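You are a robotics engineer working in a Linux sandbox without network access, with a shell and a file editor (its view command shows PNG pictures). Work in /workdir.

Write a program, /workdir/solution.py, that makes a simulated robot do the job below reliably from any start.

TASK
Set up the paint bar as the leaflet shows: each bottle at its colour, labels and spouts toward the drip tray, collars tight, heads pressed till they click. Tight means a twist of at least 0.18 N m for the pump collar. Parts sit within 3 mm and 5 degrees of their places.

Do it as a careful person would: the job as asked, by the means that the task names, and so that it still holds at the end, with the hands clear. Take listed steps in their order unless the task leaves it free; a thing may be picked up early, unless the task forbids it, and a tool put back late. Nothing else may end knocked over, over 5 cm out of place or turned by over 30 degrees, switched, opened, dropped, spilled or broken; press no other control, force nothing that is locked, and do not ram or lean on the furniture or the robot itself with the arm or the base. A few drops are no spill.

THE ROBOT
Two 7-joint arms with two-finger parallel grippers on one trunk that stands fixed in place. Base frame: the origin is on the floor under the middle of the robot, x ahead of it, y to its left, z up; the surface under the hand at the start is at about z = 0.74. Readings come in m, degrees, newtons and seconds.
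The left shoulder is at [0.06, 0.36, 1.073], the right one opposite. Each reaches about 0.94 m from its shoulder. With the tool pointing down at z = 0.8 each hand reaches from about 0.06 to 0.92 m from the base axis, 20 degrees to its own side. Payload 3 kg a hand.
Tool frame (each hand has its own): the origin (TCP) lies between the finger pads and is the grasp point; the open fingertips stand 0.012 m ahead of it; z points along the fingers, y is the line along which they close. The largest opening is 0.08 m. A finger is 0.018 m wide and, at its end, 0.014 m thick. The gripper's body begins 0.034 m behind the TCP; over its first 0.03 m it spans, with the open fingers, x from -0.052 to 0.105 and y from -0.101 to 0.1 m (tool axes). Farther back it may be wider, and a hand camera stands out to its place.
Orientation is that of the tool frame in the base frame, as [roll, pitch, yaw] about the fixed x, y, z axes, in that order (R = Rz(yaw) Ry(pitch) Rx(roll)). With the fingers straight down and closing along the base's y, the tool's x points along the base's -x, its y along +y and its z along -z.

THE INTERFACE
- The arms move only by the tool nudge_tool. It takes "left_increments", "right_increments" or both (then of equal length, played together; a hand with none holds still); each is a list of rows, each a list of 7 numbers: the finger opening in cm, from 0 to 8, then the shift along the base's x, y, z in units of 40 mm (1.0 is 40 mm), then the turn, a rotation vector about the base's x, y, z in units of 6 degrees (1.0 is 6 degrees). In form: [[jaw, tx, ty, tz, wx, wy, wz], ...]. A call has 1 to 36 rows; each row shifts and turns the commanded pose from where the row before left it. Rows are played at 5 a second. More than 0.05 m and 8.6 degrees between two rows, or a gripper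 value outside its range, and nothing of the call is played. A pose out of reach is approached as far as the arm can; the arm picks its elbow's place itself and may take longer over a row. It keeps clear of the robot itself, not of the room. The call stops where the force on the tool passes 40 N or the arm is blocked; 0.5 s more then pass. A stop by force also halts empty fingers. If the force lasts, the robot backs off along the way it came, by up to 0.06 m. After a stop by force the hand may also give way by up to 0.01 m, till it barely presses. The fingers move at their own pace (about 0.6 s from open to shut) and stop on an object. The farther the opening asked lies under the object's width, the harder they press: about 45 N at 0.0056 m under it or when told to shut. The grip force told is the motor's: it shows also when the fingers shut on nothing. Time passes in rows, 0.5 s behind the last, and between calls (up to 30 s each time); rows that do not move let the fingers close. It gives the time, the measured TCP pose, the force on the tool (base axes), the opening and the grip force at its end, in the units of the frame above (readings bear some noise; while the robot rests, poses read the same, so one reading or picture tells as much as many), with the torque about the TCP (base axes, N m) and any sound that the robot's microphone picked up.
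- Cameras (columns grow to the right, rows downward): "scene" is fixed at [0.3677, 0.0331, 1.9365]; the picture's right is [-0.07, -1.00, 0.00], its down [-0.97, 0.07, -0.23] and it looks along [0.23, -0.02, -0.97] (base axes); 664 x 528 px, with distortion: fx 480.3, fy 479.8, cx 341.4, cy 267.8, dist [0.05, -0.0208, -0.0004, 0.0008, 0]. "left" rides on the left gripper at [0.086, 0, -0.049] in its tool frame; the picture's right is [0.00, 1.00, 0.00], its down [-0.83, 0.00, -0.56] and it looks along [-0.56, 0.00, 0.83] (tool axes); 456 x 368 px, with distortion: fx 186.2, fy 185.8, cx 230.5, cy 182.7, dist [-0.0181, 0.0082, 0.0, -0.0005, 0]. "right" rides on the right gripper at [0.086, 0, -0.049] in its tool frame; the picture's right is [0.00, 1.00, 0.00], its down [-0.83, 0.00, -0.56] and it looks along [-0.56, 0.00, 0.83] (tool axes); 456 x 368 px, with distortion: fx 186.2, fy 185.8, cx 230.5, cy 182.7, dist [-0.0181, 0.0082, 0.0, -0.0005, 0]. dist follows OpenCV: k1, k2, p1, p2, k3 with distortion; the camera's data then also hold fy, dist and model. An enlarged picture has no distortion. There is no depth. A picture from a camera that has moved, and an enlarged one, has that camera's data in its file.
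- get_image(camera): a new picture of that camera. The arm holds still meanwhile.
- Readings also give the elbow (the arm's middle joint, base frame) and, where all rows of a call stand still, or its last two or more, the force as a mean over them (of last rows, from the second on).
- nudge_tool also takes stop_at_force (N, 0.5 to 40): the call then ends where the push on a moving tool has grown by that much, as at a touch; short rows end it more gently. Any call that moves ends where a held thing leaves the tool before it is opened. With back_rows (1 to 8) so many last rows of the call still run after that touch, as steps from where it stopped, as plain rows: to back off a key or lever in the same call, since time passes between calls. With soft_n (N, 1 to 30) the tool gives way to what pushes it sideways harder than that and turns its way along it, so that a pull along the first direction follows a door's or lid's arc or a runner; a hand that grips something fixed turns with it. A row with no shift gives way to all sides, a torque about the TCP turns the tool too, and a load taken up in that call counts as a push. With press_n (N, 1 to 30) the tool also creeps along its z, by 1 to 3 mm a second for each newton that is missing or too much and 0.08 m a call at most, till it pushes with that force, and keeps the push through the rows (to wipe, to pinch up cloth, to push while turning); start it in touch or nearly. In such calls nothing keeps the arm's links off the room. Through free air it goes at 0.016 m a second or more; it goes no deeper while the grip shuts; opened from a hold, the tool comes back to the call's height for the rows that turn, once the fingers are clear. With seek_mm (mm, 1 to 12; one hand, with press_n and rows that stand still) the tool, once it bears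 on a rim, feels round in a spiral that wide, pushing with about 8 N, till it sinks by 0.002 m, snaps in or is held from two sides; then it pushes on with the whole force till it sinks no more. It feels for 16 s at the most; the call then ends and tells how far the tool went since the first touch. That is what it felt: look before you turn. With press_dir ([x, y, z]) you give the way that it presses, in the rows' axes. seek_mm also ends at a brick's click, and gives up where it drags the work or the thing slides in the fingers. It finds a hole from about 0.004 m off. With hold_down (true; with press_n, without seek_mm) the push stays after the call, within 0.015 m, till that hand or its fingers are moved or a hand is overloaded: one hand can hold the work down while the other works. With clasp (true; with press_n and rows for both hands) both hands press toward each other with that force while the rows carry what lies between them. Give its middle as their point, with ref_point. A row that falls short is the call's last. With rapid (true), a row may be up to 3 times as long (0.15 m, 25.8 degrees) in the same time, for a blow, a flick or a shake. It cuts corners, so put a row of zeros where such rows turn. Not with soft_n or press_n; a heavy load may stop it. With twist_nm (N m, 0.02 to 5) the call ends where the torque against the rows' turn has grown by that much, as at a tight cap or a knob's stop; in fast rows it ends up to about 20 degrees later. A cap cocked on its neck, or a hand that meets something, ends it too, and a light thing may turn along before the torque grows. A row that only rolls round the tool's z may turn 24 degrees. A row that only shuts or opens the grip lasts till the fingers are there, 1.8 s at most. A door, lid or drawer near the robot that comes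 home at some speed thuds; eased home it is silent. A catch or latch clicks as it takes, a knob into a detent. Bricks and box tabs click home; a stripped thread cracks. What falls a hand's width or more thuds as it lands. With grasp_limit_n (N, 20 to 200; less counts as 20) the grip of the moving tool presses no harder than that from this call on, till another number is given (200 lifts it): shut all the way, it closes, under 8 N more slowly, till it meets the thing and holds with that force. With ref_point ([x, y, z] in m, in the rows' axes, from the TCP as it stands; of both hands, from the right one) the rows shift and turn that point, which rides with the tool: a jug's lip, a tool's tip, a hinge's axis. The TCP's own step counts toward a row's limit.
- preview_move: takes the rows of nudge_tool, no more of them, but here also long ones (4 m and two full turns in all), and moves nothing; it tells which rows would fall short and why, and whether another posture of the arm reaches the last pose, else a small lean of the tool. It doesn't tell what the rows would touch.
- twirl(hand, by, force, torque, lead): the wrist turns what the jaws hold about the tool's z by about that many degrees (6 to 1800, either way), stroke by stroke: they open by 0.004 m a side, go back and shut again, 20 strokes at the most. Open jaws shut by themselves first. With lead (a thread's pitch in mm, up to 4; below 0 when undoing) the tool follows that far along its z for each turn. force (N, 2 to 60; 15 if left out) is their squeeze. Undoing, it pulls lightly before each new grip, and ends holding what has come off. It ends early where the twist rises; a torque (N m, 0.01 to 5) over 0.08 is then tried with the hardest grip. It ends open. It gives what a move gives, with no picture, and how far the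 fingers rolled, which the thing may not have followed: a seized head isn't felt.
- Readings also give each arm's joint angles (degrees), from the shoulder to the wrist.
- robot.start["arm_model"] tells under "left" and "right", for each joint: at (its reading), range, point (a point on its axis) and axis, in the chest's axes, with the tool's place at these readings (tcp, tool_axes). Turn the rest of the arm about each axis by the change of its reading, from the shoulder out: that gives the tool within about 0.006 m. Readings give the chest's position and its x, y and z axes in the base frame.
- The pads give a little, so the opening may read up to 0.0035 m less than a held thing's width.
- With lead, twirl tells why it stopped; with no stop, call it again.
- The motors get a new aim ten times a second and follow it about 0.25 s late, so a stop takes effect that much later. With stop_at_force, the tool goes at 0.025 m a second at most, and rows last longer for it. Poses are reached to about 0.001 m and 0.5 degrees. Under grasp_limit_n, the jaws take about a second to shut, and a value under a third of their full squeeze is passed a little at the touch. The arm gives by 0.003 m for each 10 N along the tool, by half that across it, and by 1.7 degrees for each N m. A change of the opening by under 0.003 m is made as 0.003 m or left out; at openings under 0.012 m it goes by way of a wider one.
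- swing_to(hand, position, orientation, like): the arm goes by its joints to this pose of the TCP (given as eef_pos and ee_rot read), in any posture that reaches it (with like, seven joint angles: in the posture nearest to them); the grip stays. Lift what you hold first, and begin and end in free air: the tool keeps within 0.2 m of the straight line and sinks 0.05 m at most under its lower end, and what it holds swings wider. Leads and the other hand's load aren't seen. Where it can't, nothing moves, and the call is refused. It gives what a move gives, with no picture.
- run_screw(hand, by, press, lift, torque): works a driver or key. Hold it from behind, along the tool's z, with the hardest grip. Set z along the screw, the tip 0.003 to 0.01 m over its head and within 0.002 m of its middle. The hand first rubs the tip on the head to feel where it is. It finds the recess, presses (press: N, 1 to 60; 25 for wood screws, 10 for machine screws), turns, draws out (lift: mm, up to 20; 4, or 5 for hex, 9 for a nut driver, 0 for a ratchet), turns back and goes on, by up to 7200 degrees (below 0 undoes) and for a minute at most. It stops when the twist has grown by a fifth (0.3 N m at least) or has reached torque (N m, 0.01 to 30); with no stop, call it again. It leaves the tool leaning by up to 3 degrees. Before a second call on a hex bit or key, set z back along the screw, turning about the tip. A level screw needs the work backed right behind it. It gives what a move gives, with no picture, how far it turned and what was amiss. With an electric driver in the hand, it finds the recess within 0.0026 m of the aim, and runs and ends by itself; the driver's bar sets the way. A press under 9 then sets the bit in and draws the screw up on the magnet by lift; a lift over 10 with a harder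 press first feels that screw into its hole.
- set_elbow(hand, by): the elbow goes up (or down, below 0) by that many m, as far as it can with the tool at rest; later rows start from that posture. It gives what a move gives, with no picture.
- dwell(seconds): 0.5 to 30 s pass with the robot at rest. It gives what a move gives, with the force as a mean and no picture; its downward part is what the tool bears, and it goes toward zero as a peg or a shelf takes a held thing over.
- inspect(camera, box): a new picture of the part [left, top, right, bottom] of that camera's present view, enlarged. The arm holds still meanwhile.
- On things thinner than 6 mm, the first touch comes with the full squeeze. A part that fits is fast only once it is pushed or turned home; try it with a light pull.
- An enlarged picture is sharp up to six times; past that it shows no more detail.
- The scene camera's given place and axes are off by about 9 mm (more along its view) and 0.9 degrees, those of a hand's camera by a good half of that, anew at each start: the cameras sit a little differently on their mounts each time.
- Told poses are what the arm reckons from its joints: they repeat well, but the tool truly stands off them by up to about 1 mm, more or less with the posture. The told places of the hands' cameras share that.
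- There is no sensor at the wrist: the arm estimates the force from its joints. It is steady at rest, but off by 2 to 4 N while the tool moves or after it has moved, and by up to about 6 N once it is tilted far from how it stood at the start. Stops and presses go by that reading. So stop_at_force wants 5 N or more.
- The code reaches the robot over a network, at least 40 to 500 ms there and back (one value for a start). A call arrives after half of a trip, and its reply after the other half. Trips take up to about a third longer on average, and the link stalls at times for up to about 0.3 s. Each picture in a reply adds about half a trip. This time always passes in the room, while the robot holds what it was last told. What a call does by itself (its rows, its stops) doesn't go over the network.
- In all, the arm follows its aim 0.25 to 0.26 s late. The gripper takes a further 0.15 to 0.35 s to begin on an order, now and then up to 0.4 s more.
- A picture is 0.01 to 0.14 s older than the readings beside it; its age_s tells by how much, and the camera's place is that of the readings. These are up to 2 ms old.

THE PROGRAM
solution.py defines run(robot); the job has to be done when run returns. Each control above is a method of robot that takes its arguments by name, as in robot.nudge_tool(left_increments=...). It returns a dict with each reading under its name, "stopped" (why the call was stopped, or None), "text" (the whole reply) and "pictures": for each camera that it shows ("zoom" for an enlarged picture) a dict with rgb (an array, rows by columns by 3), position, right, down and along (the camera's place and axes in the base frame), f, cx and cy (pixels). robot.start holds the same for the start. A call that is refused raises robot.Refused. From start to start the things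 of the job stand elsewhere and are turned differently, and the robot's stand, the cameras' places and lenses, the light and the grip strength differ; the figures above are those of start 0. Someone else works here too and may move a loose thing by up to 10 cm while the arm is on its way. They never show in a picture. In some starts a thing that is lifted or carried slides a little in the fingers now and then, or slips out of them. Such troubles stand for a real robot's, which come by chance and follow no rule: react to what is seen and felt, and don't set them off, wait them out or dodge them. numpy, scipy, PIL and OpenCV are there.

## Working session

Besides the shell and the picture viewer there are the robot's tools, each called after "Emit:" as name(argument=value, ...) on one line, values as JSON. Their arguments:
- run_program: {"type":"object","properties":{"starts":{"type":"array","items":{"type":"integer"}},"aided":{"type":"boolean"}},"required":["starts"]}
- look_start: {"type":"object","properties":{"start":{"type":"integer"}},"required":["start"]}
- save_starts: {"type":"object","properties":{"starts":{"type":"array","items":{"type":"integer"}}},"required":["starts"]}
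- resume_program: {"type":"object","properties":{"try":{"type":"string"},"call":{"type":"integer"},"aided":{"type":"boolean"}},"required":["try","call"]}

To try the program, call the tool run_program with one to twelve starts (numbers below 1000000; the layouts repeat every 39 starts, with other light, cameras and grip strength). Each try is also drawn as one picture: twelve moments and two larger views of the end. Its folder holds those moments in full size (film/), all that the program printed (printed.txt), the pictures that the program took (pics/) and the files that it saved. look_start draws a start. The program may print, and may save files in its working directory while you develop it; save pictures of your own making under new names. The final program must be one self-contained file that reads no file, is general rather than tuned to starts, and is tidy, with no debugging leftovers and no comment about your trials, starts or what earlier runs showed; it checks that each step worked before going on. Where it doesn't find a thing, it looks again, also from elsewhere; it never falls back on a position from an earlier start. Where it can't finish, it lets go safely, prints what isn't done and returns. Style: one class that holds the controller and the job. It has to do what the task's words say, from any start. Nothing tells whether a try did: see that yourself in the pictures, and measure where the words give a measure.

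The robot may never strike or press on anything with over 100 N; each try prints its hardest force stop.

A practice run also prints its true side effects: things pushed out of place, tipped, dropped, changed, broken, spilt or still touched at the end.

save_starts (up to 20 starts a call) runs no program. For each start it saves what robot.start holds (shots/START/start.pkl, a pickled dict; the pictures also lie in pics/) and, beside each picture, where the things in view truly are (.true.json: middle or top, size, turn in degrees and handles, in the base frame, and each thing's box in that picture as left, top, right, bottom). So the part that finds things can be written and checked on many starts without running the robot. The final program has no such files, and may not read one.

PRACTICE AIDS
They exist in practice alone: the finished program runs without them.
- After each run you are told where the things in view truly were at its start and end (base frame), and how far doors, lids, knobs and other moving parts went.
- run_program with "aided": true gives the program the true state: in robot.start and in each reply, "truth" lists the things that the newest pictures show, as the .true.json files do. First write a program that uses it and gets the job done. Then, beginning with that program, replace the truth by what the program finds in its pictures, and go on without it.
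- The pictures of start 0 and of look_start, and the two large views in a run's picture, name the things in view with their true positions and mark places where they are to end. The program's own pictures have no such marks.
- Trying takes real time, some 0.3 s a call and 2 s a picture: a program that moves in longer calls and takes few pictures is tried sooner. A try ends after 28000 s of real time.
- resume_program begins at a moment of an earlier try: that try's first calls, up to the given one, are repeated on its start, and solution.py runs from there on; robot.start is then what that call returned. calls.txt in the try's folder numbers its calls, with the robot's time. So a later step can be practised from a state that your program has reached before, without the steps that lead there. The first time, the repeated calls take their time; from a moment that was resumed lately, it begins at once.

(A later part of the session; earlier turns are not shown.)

```bash
cd /workdir && wc -l dev/p1_vision.py dev/p2_job.py dev/p3_dev.py && cat dev/build.sh
```

```text
  497 dev/p1_vision.py
 1123 dev/p2_job.py
  115 dev/p3_dev.py
 1735 total
#!/bin/bash
cd /workdir; if [ "$1" = final ]; then cat dev/p1_vision.py dev/p2_job.py > solution.py; else cat dev/p1_vision.py dev/p2_job.py dev/p3_dev.py > solution.py; fi; python3 -m py_compile solution.py && wc -l solution.py
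```

```bash
cd /workdir && sed -n 1,420p dev/p1_vision.py
```

```text
"""Sets up the paint bar: stand, drip tray, grate, bottles, barrels, collars and pump heads.

Lengths are in mm and angles in degrees; poses are 4 x 4 matrices.  A part's own frame has its
origin in the middle of its foot (a barrel's: under its flange); fronts, labels and spouts
face its -y.
"""
import functools
import itertools
from types import SimpleNamespace

import cv2
import numpy as np
from scipy.linalg import eigh
from scipy.spatial.transform import Rotation

X, Y, UP = np.eye(3)
TABLE = 740.0
PAINTS = ("yellow", "blue", "green")
POCKETS = (-74.0, 0.0, 74.0)
POCKET_Y, RECESS_Y = 34.2, -35.7
RACK_PLACES = (-70.0, 0.0, 70.0)
UNSURE = 0.35


# ---------------------------------------------------------------------------- geometry

def shift(x=0.0, y=0.0, z=0.0):
    pose = np.eye(4)
    pose[:3, 3] = x, y, z
    return pose


def turn(x=0.0, y=0.0, z=0.0):
    """The pose of a rotation vector."""
    pose = np.eye(4)
    pose[:3, :3] = Rotation.from_rotvec([x, y, z], degrees=True).as_matrix()
    return pose


def inverse(pose):
    return np.linalg.inv(pose)


def carry(pose, points):
    return np.asarray(points, float) @ pose[:3, :3].T + pose[:3, 3]


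def rotvec(pose):
    return Rotation.from_matrix(pose[:3, :3]).as_rotvec(degrees=True)


def nudged(pose, step):
    """The pose shifted by step[:3] and turned about its own origin by step[3:]."""
    result = turn(*step[3:]) @ pose
    result[:3, 3] = pose[:3, 3] + step[:3]
    return result


def difference(pose, origin):
    """The step that nudges origin into pose."""
    return np.r_[pose[:3, 3] - origin[:3, 3], rotvec(pose @ inverse(origin))]


def wrap(angle):
    return (angle + 180.0) % 360.0 - 180.0


def yaw_of(pose):
    return np.degrees(np.arctan2(pose[1, 0], pose[0, 0]))


def tilt_of(pose):
    return np.degrees(np.arccos(np.clip(pose[2, 2], -1.0, 1.0)))


def unit(vectors):
    return vectors / np.maximum(np.linalg.norm(vectors, axis=-1, keepdims=True), 1e-9)


def box(x0, x1, y0, y1, z0, z1):
    return False, np.array([x0, y0, z0], float), np.array([x1, y1, z1], float)


def drum(radius, z0, z1):
    return True, np.array([-radius, -radius, z0], float), np.array([radius, radius, z1], float)


def corners(solid):
    return np.array(list(itertools.product(*zip(solid[1], solid[2]))))


def hidden(points, eye, solids, skin=0.3):
    """Which points the solids hide from the eye."""
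    ray = eye - points
    ray = np.where(np.abs(ray) < 1e-9, 1e-9, ray)
    result = np.zeros(len(points), bool)
    for is_round, low, high in solids:
        first, second = (low + skin - points) / ray, (high - skin - points) / ray
        enter, leave = np.minimum(first, second).max(1), np.maximum(first, second).min(1)
        if is_round:
            a, b = (ray[:, :2] ** 2).sum(1), (points * ray)[:, :2].sum(1)
            root = b * b - a * ((points[:, :2] ** 2).sum(1) - (high[0] - skin) ** 2)
            half = np.sqrt(np.maximum(root, 0.0))
            enter, leave = np.maximum(enter, (-b - half) / a), np.minimum(leave, (half - b) / a)
        result |= (leave > np.maximum(enter, 0.0)) & (enter < 1.0)
    return result


# ---------------------------------------------------------------------------- the parts' shapes

SOLIDS = {
    "stand": [box(-118, 118, -70, 70, 0, 10), box(-118, 118, -70, -63, 0, 16),
              box(-118, -109, -70, 0, 0, 16), box(109, 118, -70, 0, 0, 16),
              box(-118, 118, -8.5, 9, 0, 16), box(-118, 118, -1.5, 9, 0, 42),
              box(-118, 118, 59.3, 70, 0, 42)]
             + [box(x0, x1, -1.5, 70, 0, 42) for x0, x1 in ((-118, -99), (-49, -25), (25, 49), (99, 118))],
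    "tray": [box(-107, 107, -25, 25, 0, 3), box(-106, 106, -26, -23, 1, 16), box(-106, 106, 23, 26, 1, 16),
             box(-108, -105, -24, 24, 1, 16), box(105, 108, -24, 24, 1, 16)],
    "grate": [box(-103, 103, -21, 21, 0, 9), box(-38.8, -35.2, -12, 12, 0, 25), box(35.2, 38.8, -12, 12, 0, 25)],
    "bottle": [box(-24, 24, -17.5, 17.5, 3, 82), box(-17.5, 17.5, -24, 24, 3, 82), box(-21.5, 21.5, -21.5, 21.5, 0, 86),
               drum(17, 80, 90), drum(13.1, 80, 111.3)],
    "barrel": [drum(2.9, -85, 0), drum(8.5, -23, 0), drum(12.5, 0, 2), drum(7, 0, 20), drum(4, 0, 38), drum(2.8, 0, 40)],
    "collar": [drum(17, 0.8, 14.5), drum(15.8, 0, 17)],
    "head": [drum(7.4, 0, 15), drum(13.4, 16, 25), drum(11.5, 14, 27.5), box(-3, 3, -58, 0, 17, 22.5),
             box(-2.8, 2.8, -62, -57, 9.2, 17)],
    "board": [box(-115, 115, -117.5, 117.5, 0, 6), box(-115, 115, 72.5, 112.5, 66, 96),
              box(-115, -105, 72.5, 112.5, 0, 96), box(105, 115, 72.5, 112.5, 0, 96)],
    "leaflet": [box(-210, 210, 0.51 * z - 97, 0.51 * z - 94, z, z + 3) for z in range(0, 270, 12)],
}

# The ways in which a part comes to rest when it falls.
RESTS = {
    "tray": [turn(x=angle) for angle in (0, 90, 180)],
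    "grate": [turn(x=angle) for angle in (0, 119, 180)],
    "bottle": [turn(), turn(x=90)],
    "barrel": [turn(x=83)],
    "collar": [turn(x=angle) for angle in (0, 15, 90, 180)],
    "head": [turn(x=8), turn(x=172), turn(x=10) @ turn(y=90), turn(x=10) @ turn(y=-90)],
}


def line(start, end, count):
    """Samples of a straight edge: points and directions."""
    start, end = np.array(start, float), np.array(end, float)
    along = np.linspace(0.06, 0.94, count)[:, None]
    return start + (end - start) * along, np.tile(unit(end - start), (count, 1))


def rectangle(x0, x1, y0, y1, z, counts, cut=0.0):
    return ([line((x0 + cut, y, z), (x1 - cut, y, z), counts[0]) for y in (y0, y1)]
            + [line((x, y0 + cut, z), (x, y1 - cut, z), counts[1]) for x in (x0, x1)])


def ring(radius, z, count=40):
    angle = np.arange(count) * 2 * np.pi / count
    cos, sin = np.cos(angle), np.sin(angle)
    return [(np.c_[radius * cos, radius * sin, z + 0 * cos], np.c_[-sin, cos, 0 * cos])]


def rim(radius, z, rounding, eye, count=40):
    """The outline of a drum's rounded upper edge, or with a rounding below 0 of its lower edge."""
    out, directions = ring(1, 0, count)[0]
    centres = (radius - abs(rounding)) * out + (z - rounding) * UP
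    normals = unit(np.cross(eye - centres, directions))
    normals *= np.sign(normals[:, 2:] * rounding)
    shown = (normals * out).sum(1) > 0.05
    return [((centres + abs(rounding) * normals)[shown], directions[shown])]


def flanks(start, end, radius, eye, count, facing=()):
    """The outlines of a rod or cone as seen from the eye; of a rounded edge, the one between its faces."""
    start, end, (first, last) = np.array(start, float), np.array(end, float), np.broadcast_to(radius, 2)
    axis = unit(end - start)
    out = eye - start - axis * ((eye - start) @ axis)
    lean = (first + (last - first) * ((eye - start) @ axis) / ((end - start) @ axis)) / max(np.linalg.norm(out), 1e-6)
    if abs(lean) > 0.8:
        return []
    sides = [lean * unit(out) + side * np.sqrt(1 - lean ** 2) * np.cross(axis, unit(out)) for side in (-1, 1)]
    return [line(start + first * side, end + last * side, count) for side in sides
            if all(side @ face >= 0 for face in facing)]


def outline(kind, eye):
    """The edges of a part that a camera at eye may see, as points and directions."""
    def upright(radius, z0, z1, count):
        return flanks(z0 * UP, z1 * UP, radius, eye, count)

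    if kind == "stand":
        edges = rectangle(-117.8, 117.8, -1.5, 69.8, 41.7, (24, 10)) + rectangle(-118, 118, -70, 70, 0, (16, 10))
        edges += [line((-x, y, 15.9), (x, y, 15.9), 24) for x, y in ((117.8, -69.8), (109.2, -62.9))]
        edges += [line((x, -63, 15.9), (x, -8, 15.9), 8) for x in (-117.8, -109.2, 109.2, 117.8)]
        for x in POCKETS:
            edges += rectangle(x - 25, x + 25, POCKET_Y - 25, POCKET_Y + 25, 41.7, (7, 7))
            edges += rectangle(x - 22.2, x + 22.2, -1.4, 7, 41.7, (7, 3))[1:]
    elif kind == "tray":
        edges = []
        for out, along, reach, half, count in ((X, Y, 108, 20, 14), (Y, X, 26, 102, 30)):
            for side in (out, -out):
                facing = (eye - 16 * UP) @ side > reach
                for inset, z in ((3, 16), (0.5, 0.9)) if facing else ((0.2, 15.8),):
                    middle = (reach - inset) * side + z * UP
                    edges.append(line(middle - half * along, middle + half * along, count))
    elif kind == "grate":
        edges = rectangle(-103, 103, -21, 21, 9, (30, 14))
        edges += [line((x, -12, 25), (x, 12, 25), 5) for x in (-38.8, -35.2, 35.2, 38.8)]
    elif kind == "bottle":
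        edges = ring(13.1, 111.3, 32) + ring(9.3, 111.3, 32)
        for out, along in ((X, Y), (Y, -X), (-X, -Y), (-Y, X)):
            corner = 17.5 * (out + along)
            edges += flanks(corner + 8 * UP, corner + 78 * UP, 6.5, eye, 16, (out, along))
            for radius, z, face in ((7.8, 82.5, UP), (2.5, 2.5, -UP)):
                middle = (24 - radius) * out + z * UP
                edges += flanks(middle - 17 * along, middle + 17 * along, radius, eye, 14, (out, face))
    elif kind == "barrel":
        edges = ring(12.45, 2) + ring(2.9, 40, 16) + upright(7, 4, 19, 8) + upright(4, 23, 37, 10)
        edges += upright(8.5, -22, -2, 6) + upright((3.3, 8.5), -38, -23, 4) + upright(2.9, -84, -42, 10)
    elif kind == "collar":
        edges = rim(17.15, 17.5, 2.8, eye) + rim(17.15, 0, -0.8, eye) + upright(17.2, 1, 14, 6)
        edges += ring(7.5, 17, 24) + ring(13.4, 0, 32)
    elif kind == "head":
        nozzle = -59.7 * Y
        edges = rim(13.55, 27.75, 3, eye) + rim(13.55, 13.6, -2, eye) + upright(13.55, 16, 24, 4)
        edges += upright(7.55, 0, 11, 4) + rim(7.55, 0, -0.3, eye, 24) + ring(4.7, 0, 16)
        edges += flanks((0, -16, 21), (0, -52, 19.3), 4, eye, 16) + flanks((0, -58.1, 14), nozzle + 9 * UP, 4, eye, 3)
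        edges += [(points + nozzle, directions) for points, directions in rim(4, 9, -0.3, eye - nozzle, 12)]
    elif kind == "board":
        edges = rectangle(-115, 115, -117.5, 117.5, 6, (24, 24)) + rectangle(-115, 115, 72.5, 112.5, 96, (24, 8))
    else:
        edges = [line((-210, y, z), (210, y, z), 30) for y, z in ((-97, 0), (38, 265))]
        edges += [line((x, -97, 0), (x, 38, 265), 24) for x in (-210, 210)]
    return np.vstack([edge[0] for edge in edges]), np.vstack([edge[1] for edge in edges])


# ---------------------------------------------------------------------------- the parts' colours

# Mean and spread of log brightness, log red/green and log blue/green, relative to the table top.
COLOURS = {
    "table": ((0.0, 0.0, 0.0), (0.30, 0.04, 0.04)),
    "wood": ((-0.6, 0.10, -0.25), (0.22, 0.05, 0.07)),
    "hollow": ((-1.3, 0.10, -0.22), (0.30, 0.06, 0.08)),
    "white": ((0.17, -0.17, 0.035), (0.15, 0.03, 0.03)),
    "steel": ((-0.33, -0.14, 0.02), (0.20, 0.035, 0.03)),
    "slate": ((-0.08, -0.235, 0.08), (0.20, 0.025, 0.025)),
    "black": ((-1.1, -0.14, 0.05), (0.35, 0.07, 0.05)),
    "yellow": ((-0.3, 0.02, -1.15), (0.35, 0.10, 0.38)),
    "blue": ((-0.5, -0.52, 0.53), (0.30, 0.13, 0.17)),
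    "green": ((-0.65, -0.55, -0.44), (0.30, 0.14, 0.16)),
}


def patch(x0, x1, y0, y1):
    return np.array(list(itertools.product(np.arange(x0, x1 + 1, 4.0), np.arange(y0, y1 + 1, 4.0))))


def border(x, y):
    return np.vstack([edge[0][:, :2] for edge in rectangle(-x, x, -y, y, 0, (int(x / 2), int(y / 2)))])


def circles(*radii):
    return np.vstack([ring(radius, 0, 16)[0][0][:, :2] for radius in radii])


def colour_pattern(kind, paint=None):
    """What a part looks like from above: weight, colours, height and points of each feature."""
    pale = ("white", "steel")
    if kind == "stand":
        pockets = np.vstack([patch(x - 16, x + 16, 18, 50) for x in POCKETS])
        strips = np.vstack([patch(x - 18, x + 18, 0, 4) for x in POCKETS])
        walls = np.vstack([patch(x - 4, x + 4, 8, 64) for x in (-108, -37, 37, 108)])
        return [(0.3, ("wood", "black") + pale, 14, patch(-112, 112, -66, -22)), (0.4, ("wood", "hollow"), 42, walls),
                (0.2, ("hollow", "black") + PAINTS, 42, pockets), (0.1, PAINTS, 42, strips),
                (0.8, ("table", "slate"), 20, border(132, 84)), (-0.8, tuple(COLOURS), 20, border(132, 84))]
    if kind == "tray":
        return [(0.6, ("white",), 10, patch(-100, 100, -20, 20)), (0.4, pale, 10, patch(-100, 100, -20, 20)),
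                (-1.0, pale + ("slate",), 10, border(118, 36))]
    if kind == "grate":
        return [(0.5, ("steel", "black"), 9, patch(-96, 96, -12, 12)),
                (0.5, pale + ("black",), 9, patch(-96, 96, -16, 16)),
                (-1.0, pale + ("slate", "black"), 9, border(113, 31))]
    if kind == "bottle":
        return ([(0.3, (paint,), z, circles(8, 17)) for z in (20, 50, 80)]
                + [(0.2, pale + ("black",), 110, circles(10)), (-0.3, (paint,), 50, circles(46))])
    if kind == "collar":
        return [(1.0, ("black",), 13, circles(5, 11)), (-0.5, ("black",), 10, circles(28)),
                (0.5, ("table", "slate"), 10, circles(30)), (-0.5, tuple(COLOURS), 10, circles(30))]
    if kind in ("barrel", "head"):
        return [(0.6, ("white",), 14, circles(2, 7)), (0.4, pale, 14, circles(2, 7)), (-0.8, pale, 14, circles(24))]
    if kind == "board":
        heads = np.vstack([patch(x - 6, x + 6, 6, 18) for x in RACK_PLACES])
        grey = ("slate", "steel")
        return [(0.6, ("slate",), 6, patch(-104, 104, -110, -46)), (0.3, grey, 96, patch(-108, 108, 78, 106)),
                (0.1, ("white",), 46, heads), (-0.6, ("slate",), 6, border(127, 130))]
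    heights = (10, 70, 130, 190)
    return ([(0.25, pale, z, patch(-200, 200, 0.51 * z - 97, 0.51 * z - 96)) for z in heights]
            + [(-0.4, pale, 20, np.vstack([patch(x, x + 40, -90, -84) for x in (-260, 220)])),
               (-0.4, pale, 0, patch(-200, 200, -112, -111))])


# ---------------------------------------------------------------------------- pictures

def gripper_solids(opening):
    """The gripper in the tool's frame."""
    solids = [box(-26, 26, -102, 102, -100, -34), box(70, 108, -17, 17, -82, -43), box(20, 75, -12, 12, -95, -60),
              box(-52, -25, -18, 18, -90, -50), drum(50, -160, -100), drum(80, -300, -160)]
    for thick, z0, z1 in ((14, -9, 12), (20, -22, -9), (27, -34, -22)):
        solids += [box(-10.5, 10.5, opening / 2, opening / 2 + thick, z0, z1),
                   box(-10.5, 10.5, -opening / 2 - thick, -opening / 2, z0, z1)]
    return solids


def project(shot, points):
    """Pixels of points given in the camera's frame."""
    return shot.centre + shot.f * points[..., :2] / np.maximum(points[..., 2:], 1.0)


def sample(image, pixels):
    pixels = np.clip(pixels, -9, 9999).astype(np.float32)
    return cv2.remap(image, pixels[..., 0], pixels[..., 1], cv2.INTER_LINEAR)


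def blot(mask, shot, pose, solids, slack):
    """Clears the mask where it shows the solids; their pose is given in the camera's frame."""
    for _, low, high in solids:
        points = carry(pose, corners((False, low - slack, high + slack)))
        cv2.fillConvexPoly(mask, cv2.convexHull(project(shot, points).astype(np.int32)), 0)


def make_shot(picture, hand, tool, opening, mount, slack):
    """A picture without distortion, in log colours, with the pixels that the gripper leaves free."""
    rgb, f = picture["rgb"], picture["f"]
    free = np.full(rgb.shape[:2], 255, np.uint8)
    if "dist" in picture:
        told = np.array([[f, 0, picture["cx"] - 0.5], [0, picture["fy"], picture["cy"] - 0.5], [0, 0, 1]])
        wanted = np.array([told[0], [0, f, told[1, 2]], told[2]])
        rgb, free = (cv2.undistort(image, told, np.array(picture["dist"]), None, wanted) for image in (rgb, free))
    shot = SimpleNamespace(hand=hand, tool=tool, f=f, centre=np.array([picture["cx"], picture["cy"]]) - 0.5,
                           image=cv2.GaussianBlur(rgb.astype(np.float32), (0, 0), 1.0))
    blot(free, shot, inverse(mount), [box(-26, 26, -102, 102, -50, -34)] + gripper_solids(opening)[6:], slack)
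    shot.free = cv2.erode((free > 250).astype(np.float32), np.ones((7, 7)), borderValue=0)
    return shot


def colour_shares(shot, camera):
    """For each colour, how likely each pixel shows it.  The table top sets the white balance."""
    image = np.log(shot.image + 12.0)
    features = np.dstack([image.mean(2), image[..., 0] - image[..., 1], image[..., 2] - image[..., 1]])
    ground = np.stack(np.meshgrid(np.arange(300, 900, 8.0), np.arange(-520, 520, 8.0), TABLE), -1)[:, :, 0]
    pixels = project(shot, carry(inverse(camera), ground))
    seen = sample(features, pixels)[sample(shot.free, pixels) > 0.99]
    pink = seen[(np.abs(seen[:, 1] - 0.24) < 0.14) & (np.abs(seen[:, 2] + 0.11) < 0.11)]
    features -= np.median(pink, axis=0) if len(pink) > 50 else (4.9, 0.2, -0.11)
    odds = {name: np.exp(-0.5 * (((features - np.float32(mean)) / np.float32(spread)) ** 2).sum(2))
            / np.float32(np.prod(spread) ** 0.5) for name, (mean, spread) in COLOURS.items()}
    total = sum(odds.values()) + 0.02
    return {name: value / total for name, value in odds.items()}


def find_pattern(pattern, shots, cameras, area, yaws, cell=4.0):
    """How well the pattern matches at each place of the area, at its best yaw there."""
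    reach = int(max(np.linalg.norm(feature[3], axis=1).max() for feature in pattern) / cell) + 2
    xs, ys = (np.arange(low - reach * cell, high + reach * cell, cell) for low, high in area)
    grid = np.stack(np.meshgrid(xs, ys, 0.0, indexing="ij"), -1)[:, :, 0]
    layers = []
    for _, colours, z, _ in pattern:
        total, weights = 0.0, 0.05
        for shot, camera in zip(shots, cameras):
            points = grid + (0, 0, TABLE + z)
            steep = (camera[2, 3] - TABLE) / np.linalg.norm(points - camera[:3, 3], axis=2)
            pixels = project(shot, carry(inverse(camera), points))
            weight = sample(shot.free, pixels) * steep ** 4
            total = total + weight * sample(sum(shot.shares[name] for name in colours), pixels)
            weights = weights + weight
        layers.append((total / weights).astype(np.float32))
    best, best_yaw = np.full(grid.shape[:2], -9.0), np.zeros(grid.shape[:2])
    for yaw in yaws:
        score = 0.0
        for (weight, _, _, points), layer in zip(pattern, layers):
            cells = np.rint(points @ turn(z=yaw)[:2, :2].T / cell).astype(int) + reach
            kernel = np.zeros((2 * reach + 1,) * 2, np.float32)
            np.add.at(kernel, tuple(cells.T), weight / len(cells))
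            score = score + cv2.filter2D(layer, -1, kernel)
        best_yaw[score > best] = yaw
        best = np.maximum(best, score)
    inner = np.s_[reach:-reach, reach:-reach]
    return best[inner], grid[inner][..., :2], best_yaw[inner]


def edge_samples(kind, pose, shot, camera, blockers):
    """The part's visible edges in a picture, and how they move there with the part and the camera."""
    eye, axes = camera[:3, 3], camera[:3, :3]
    points, directions = outline(kind, carry(inverse(pose), eye))
    points, directions = carry(pose, points), directions @ pose[:3, :3].T
    local = carry(inverse(camera), points)
    pixels = project(shot, local)
    seen = sample(shot.free, pixels[None])[0] > 0.99
    for place, solids in [(pose, SOLIDS[kind])] + blockers:
        back = inverse(place)
        seen[seen] = ~hidden(carry(back, points[seen]), carry(back, eye), solids)
    points, directions, local, pixels = points[seen], directions[seen], local[seen], pixels[seen]
    flow = np.zeros((len(points), 2, 3))
    flow[:, 0, 0] = flow[:, 1, 1] = 1.0
    flow[:, :, 2] = -local[:, :2] / local[:, 2:]
    flow = flow * (shot.f / local[:, 2, None, None]) @ axes.T
    tangents = unit(np.einsum("nij,nj->ni", flow, directions))
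    normals = np.c_[tangents[:, 1], -tangents[:, 0]]
    pull = np.einsum("ni,nij->nj", normals, flow)
    return SimpleNamespace(pixels=pixels, tangents=tangents, normals=normals, flow=flow, scale=shot.f / local[:, 2],
                           by_part=np.c_[pull, np.radians(np.cross(points - pose[:3, 3], pull))],
                           by_camera=-np.c_[pull @ axes, np.radians(np.cross(local, pull @ axes))])


def ridge_maps(shot, spread):
    """Edge strength from 0 to 1 for eight directions, widened by spread pixels."""
    across, down = np.gradient(shot.image, axis=(1, 0))
    xx, xy, yy = ((a * b).sum(2) for a, b in ((across, across), (across, down), (down, down)))
    power = xx + yy + 1e-6
    size = 2 * int(spread) + 1
    maps = []
    for angle in np.arange(8) * np.pi / 8:
        cos, sin = float(np.cos(angle)), float(np.sin(angle))
```

```bash
cd /workdir && sed -n 420,500p dev/p1_vision.py
```

```text
        cos, sin = float(np.cos(angle)), float(np.sin(angle))
        strength = ((xx * cos * cos + 2 * xy * cos * sin + yy * sin * sin) / power) ** 4 * power / (power + 30)
        widened = cv2.dilate(strength, cv2.getStructuringElement(cv2.MORPH_ELLIPSE, (size, size)))
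        maps.append(cv2.blur(widened, (size, size)) * shot.free)
    return np.array(maps)


def search_edges(kind, poses, views, radius, plane=(X, Y)):
    """Of the poses, each shifted in the plane by up to radius, the one whose outline meets most edges."""
    steps = np.linspace(-radius, radius, 21)
    offsets = np.array(list(itertools.product(steps, steps))) @ plane
    maps = [ridge_maps(shot, 1 + 0.04 * radius * shot.f / np.linalg.norm(camera[:3, 3] - poses[0][:3, 3]))
            for shot, camera, _ in views]
    best = (-1.0, poses[0])
    for pose in poses:
        total, count = np.zeros(len(offsets)), 20
        for view, ridges in zip(views, maps):
            edges = edge_samples(kind, pose, *view)
            pixels = np.rint(edges.pixels[:, :, None] + edges.flow @ offsets.T).astype(int)
            direction = np.rint(np.arctan2(edges.normals[:, 1], edges.normals[:, 0]) * 8 / np.pi).astype(int) % 8
            total += ridges[direction[:, None], pixels[:, 1].clip(0, ridges.shape[1] - 1),
                            pixels[:, 0].clip(0, ridges.shape[2] - 1)].sum(0)
            count += len(pixels)
        if total.max() / count > best[0]:
            best = total.max() / count, shift(*offsets[total.argmax()]) @ pose
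    return best[1]


def nearest_edges(shot, edges, window):
    """The distance along each normal to the likeliest edge within the window, and whether there is one."""
    steps = np.arange(-np.ceil(window) - 1, np.ceil(window) + 1.1, 0.5)
    across = edges.pixels[:, None] + steps[None, :, None] * edges.normals[:, None]
    profile = sum(sample(shot.image, across + k * edges.tangents[:, None]) for k in (-1.5, 0, 1.5)) / 3
    slope = np.linalg.norm(profile[:, 2:] - profile[:, :-2], axis=2)
    before, middle, after = slope[:, :-2], slope[:, 1:-1], slope[:, 2:]
    steps = steps[2:-2]
    merit = (np.minimum(middle, 20) * np.exp(-0.5 * (steps / (0.6 * window)) ** 2)
             * ((middle >= after) & (middle > before) & (middle > 3)))
    index = np.arange(len(merit)), merit.argmax(1)
    bend = np.minimum(before[index] - 2 * middle[index] + after[index], -1e-6)
    return steps[index[1]] + 0.25 * (before[index] - after[index]) / bend, merit[index] > 0


def fit_edges(kind, pose, views, spread, windows=(5, 4, 3, 2, 2), mount_spread=None, frame=None):
    """Moves the part, and optionally the camera on its mount, until its outline lies on the edges.

    spread tells how far the pose may be off along and about the frame's axes.
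    Returns the pose, the mount's correction, the share of the outline that met an edge, and that
    share in the level direction where it is weakest (UNSURE where no edge tells).
    """
    change = np.eye(12)
    if frame is not None:
        change[:3, :3] = change[3:6, 3:6] = frame[:3, :3].T
        change[:3, 3:6] = frame[:3, :3].T @ np.radians(np.cross(np.eye(3), frame[:3, 3] - pose[:3, 3]).T)
    firmness = change.T @ np.diag(np.r_[spread, mount_spread or [1e-4] * 6] ** -2.0) @ change
    prior, mount = pose, np.eye(4)
    for window in windows:
        rows, gaps, found, tolerance = [], [], [], []
        for shot, camera, blockers in views:
            edges = edge_samples(kind, pose, shot, camera @ mount, blockers)
            if len(edges.pixels):
                gap, good = nearest_edges(shot, edges, window)
                rows.append(np.c_[edges.by_part, edges.by_camera])
                gaps.append(gap)
                found.append(good)
                tolerance.append(np.maximum(1.2, 0.4 * edges.scale))
        if sum(map(len, gaps)) < 20:
            return SimpleNamespace(pose=prior, mount=np.eye(4), share=0.0, weakest=UNSURE)
        rows, gaps, found, tolerance = map(np.concatenate, (rows, gaps, found, tolerance))
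        gone, step = np.r_[difference(pose, prior), difference(mount, np.eye(4))], np.zeros(12)
        for _ in range(5):
            weight = 0.3 * found / (1 + ((gaps - rows @ step) / (0.25 * window)) ** 2)
            step = np.linalg.solve(rows.T @ (weight[:, None] * rows) + firmness,
                                   rows.T @ (weight * gaps) - firmness @ gone)
        pose, mount = nudged(pose, step[:6]), mount @ nudged(np.eye(4), step[6:])
    met, ways, doubt = found & (np.abs(gaps - rows @ step) < tolerance), unit(rows[:, :3])[:, :2], 6 * np.eye(2)
    weakest = eigh(ways[met].T @ ways[met] + UNSURE * doubt, ways.T @ ways + doubt, eigvals_only=True)[0]
    return SimpleNamespace(pose=pose, mount=mount, share=met.mean(), weakest=weakest)
```

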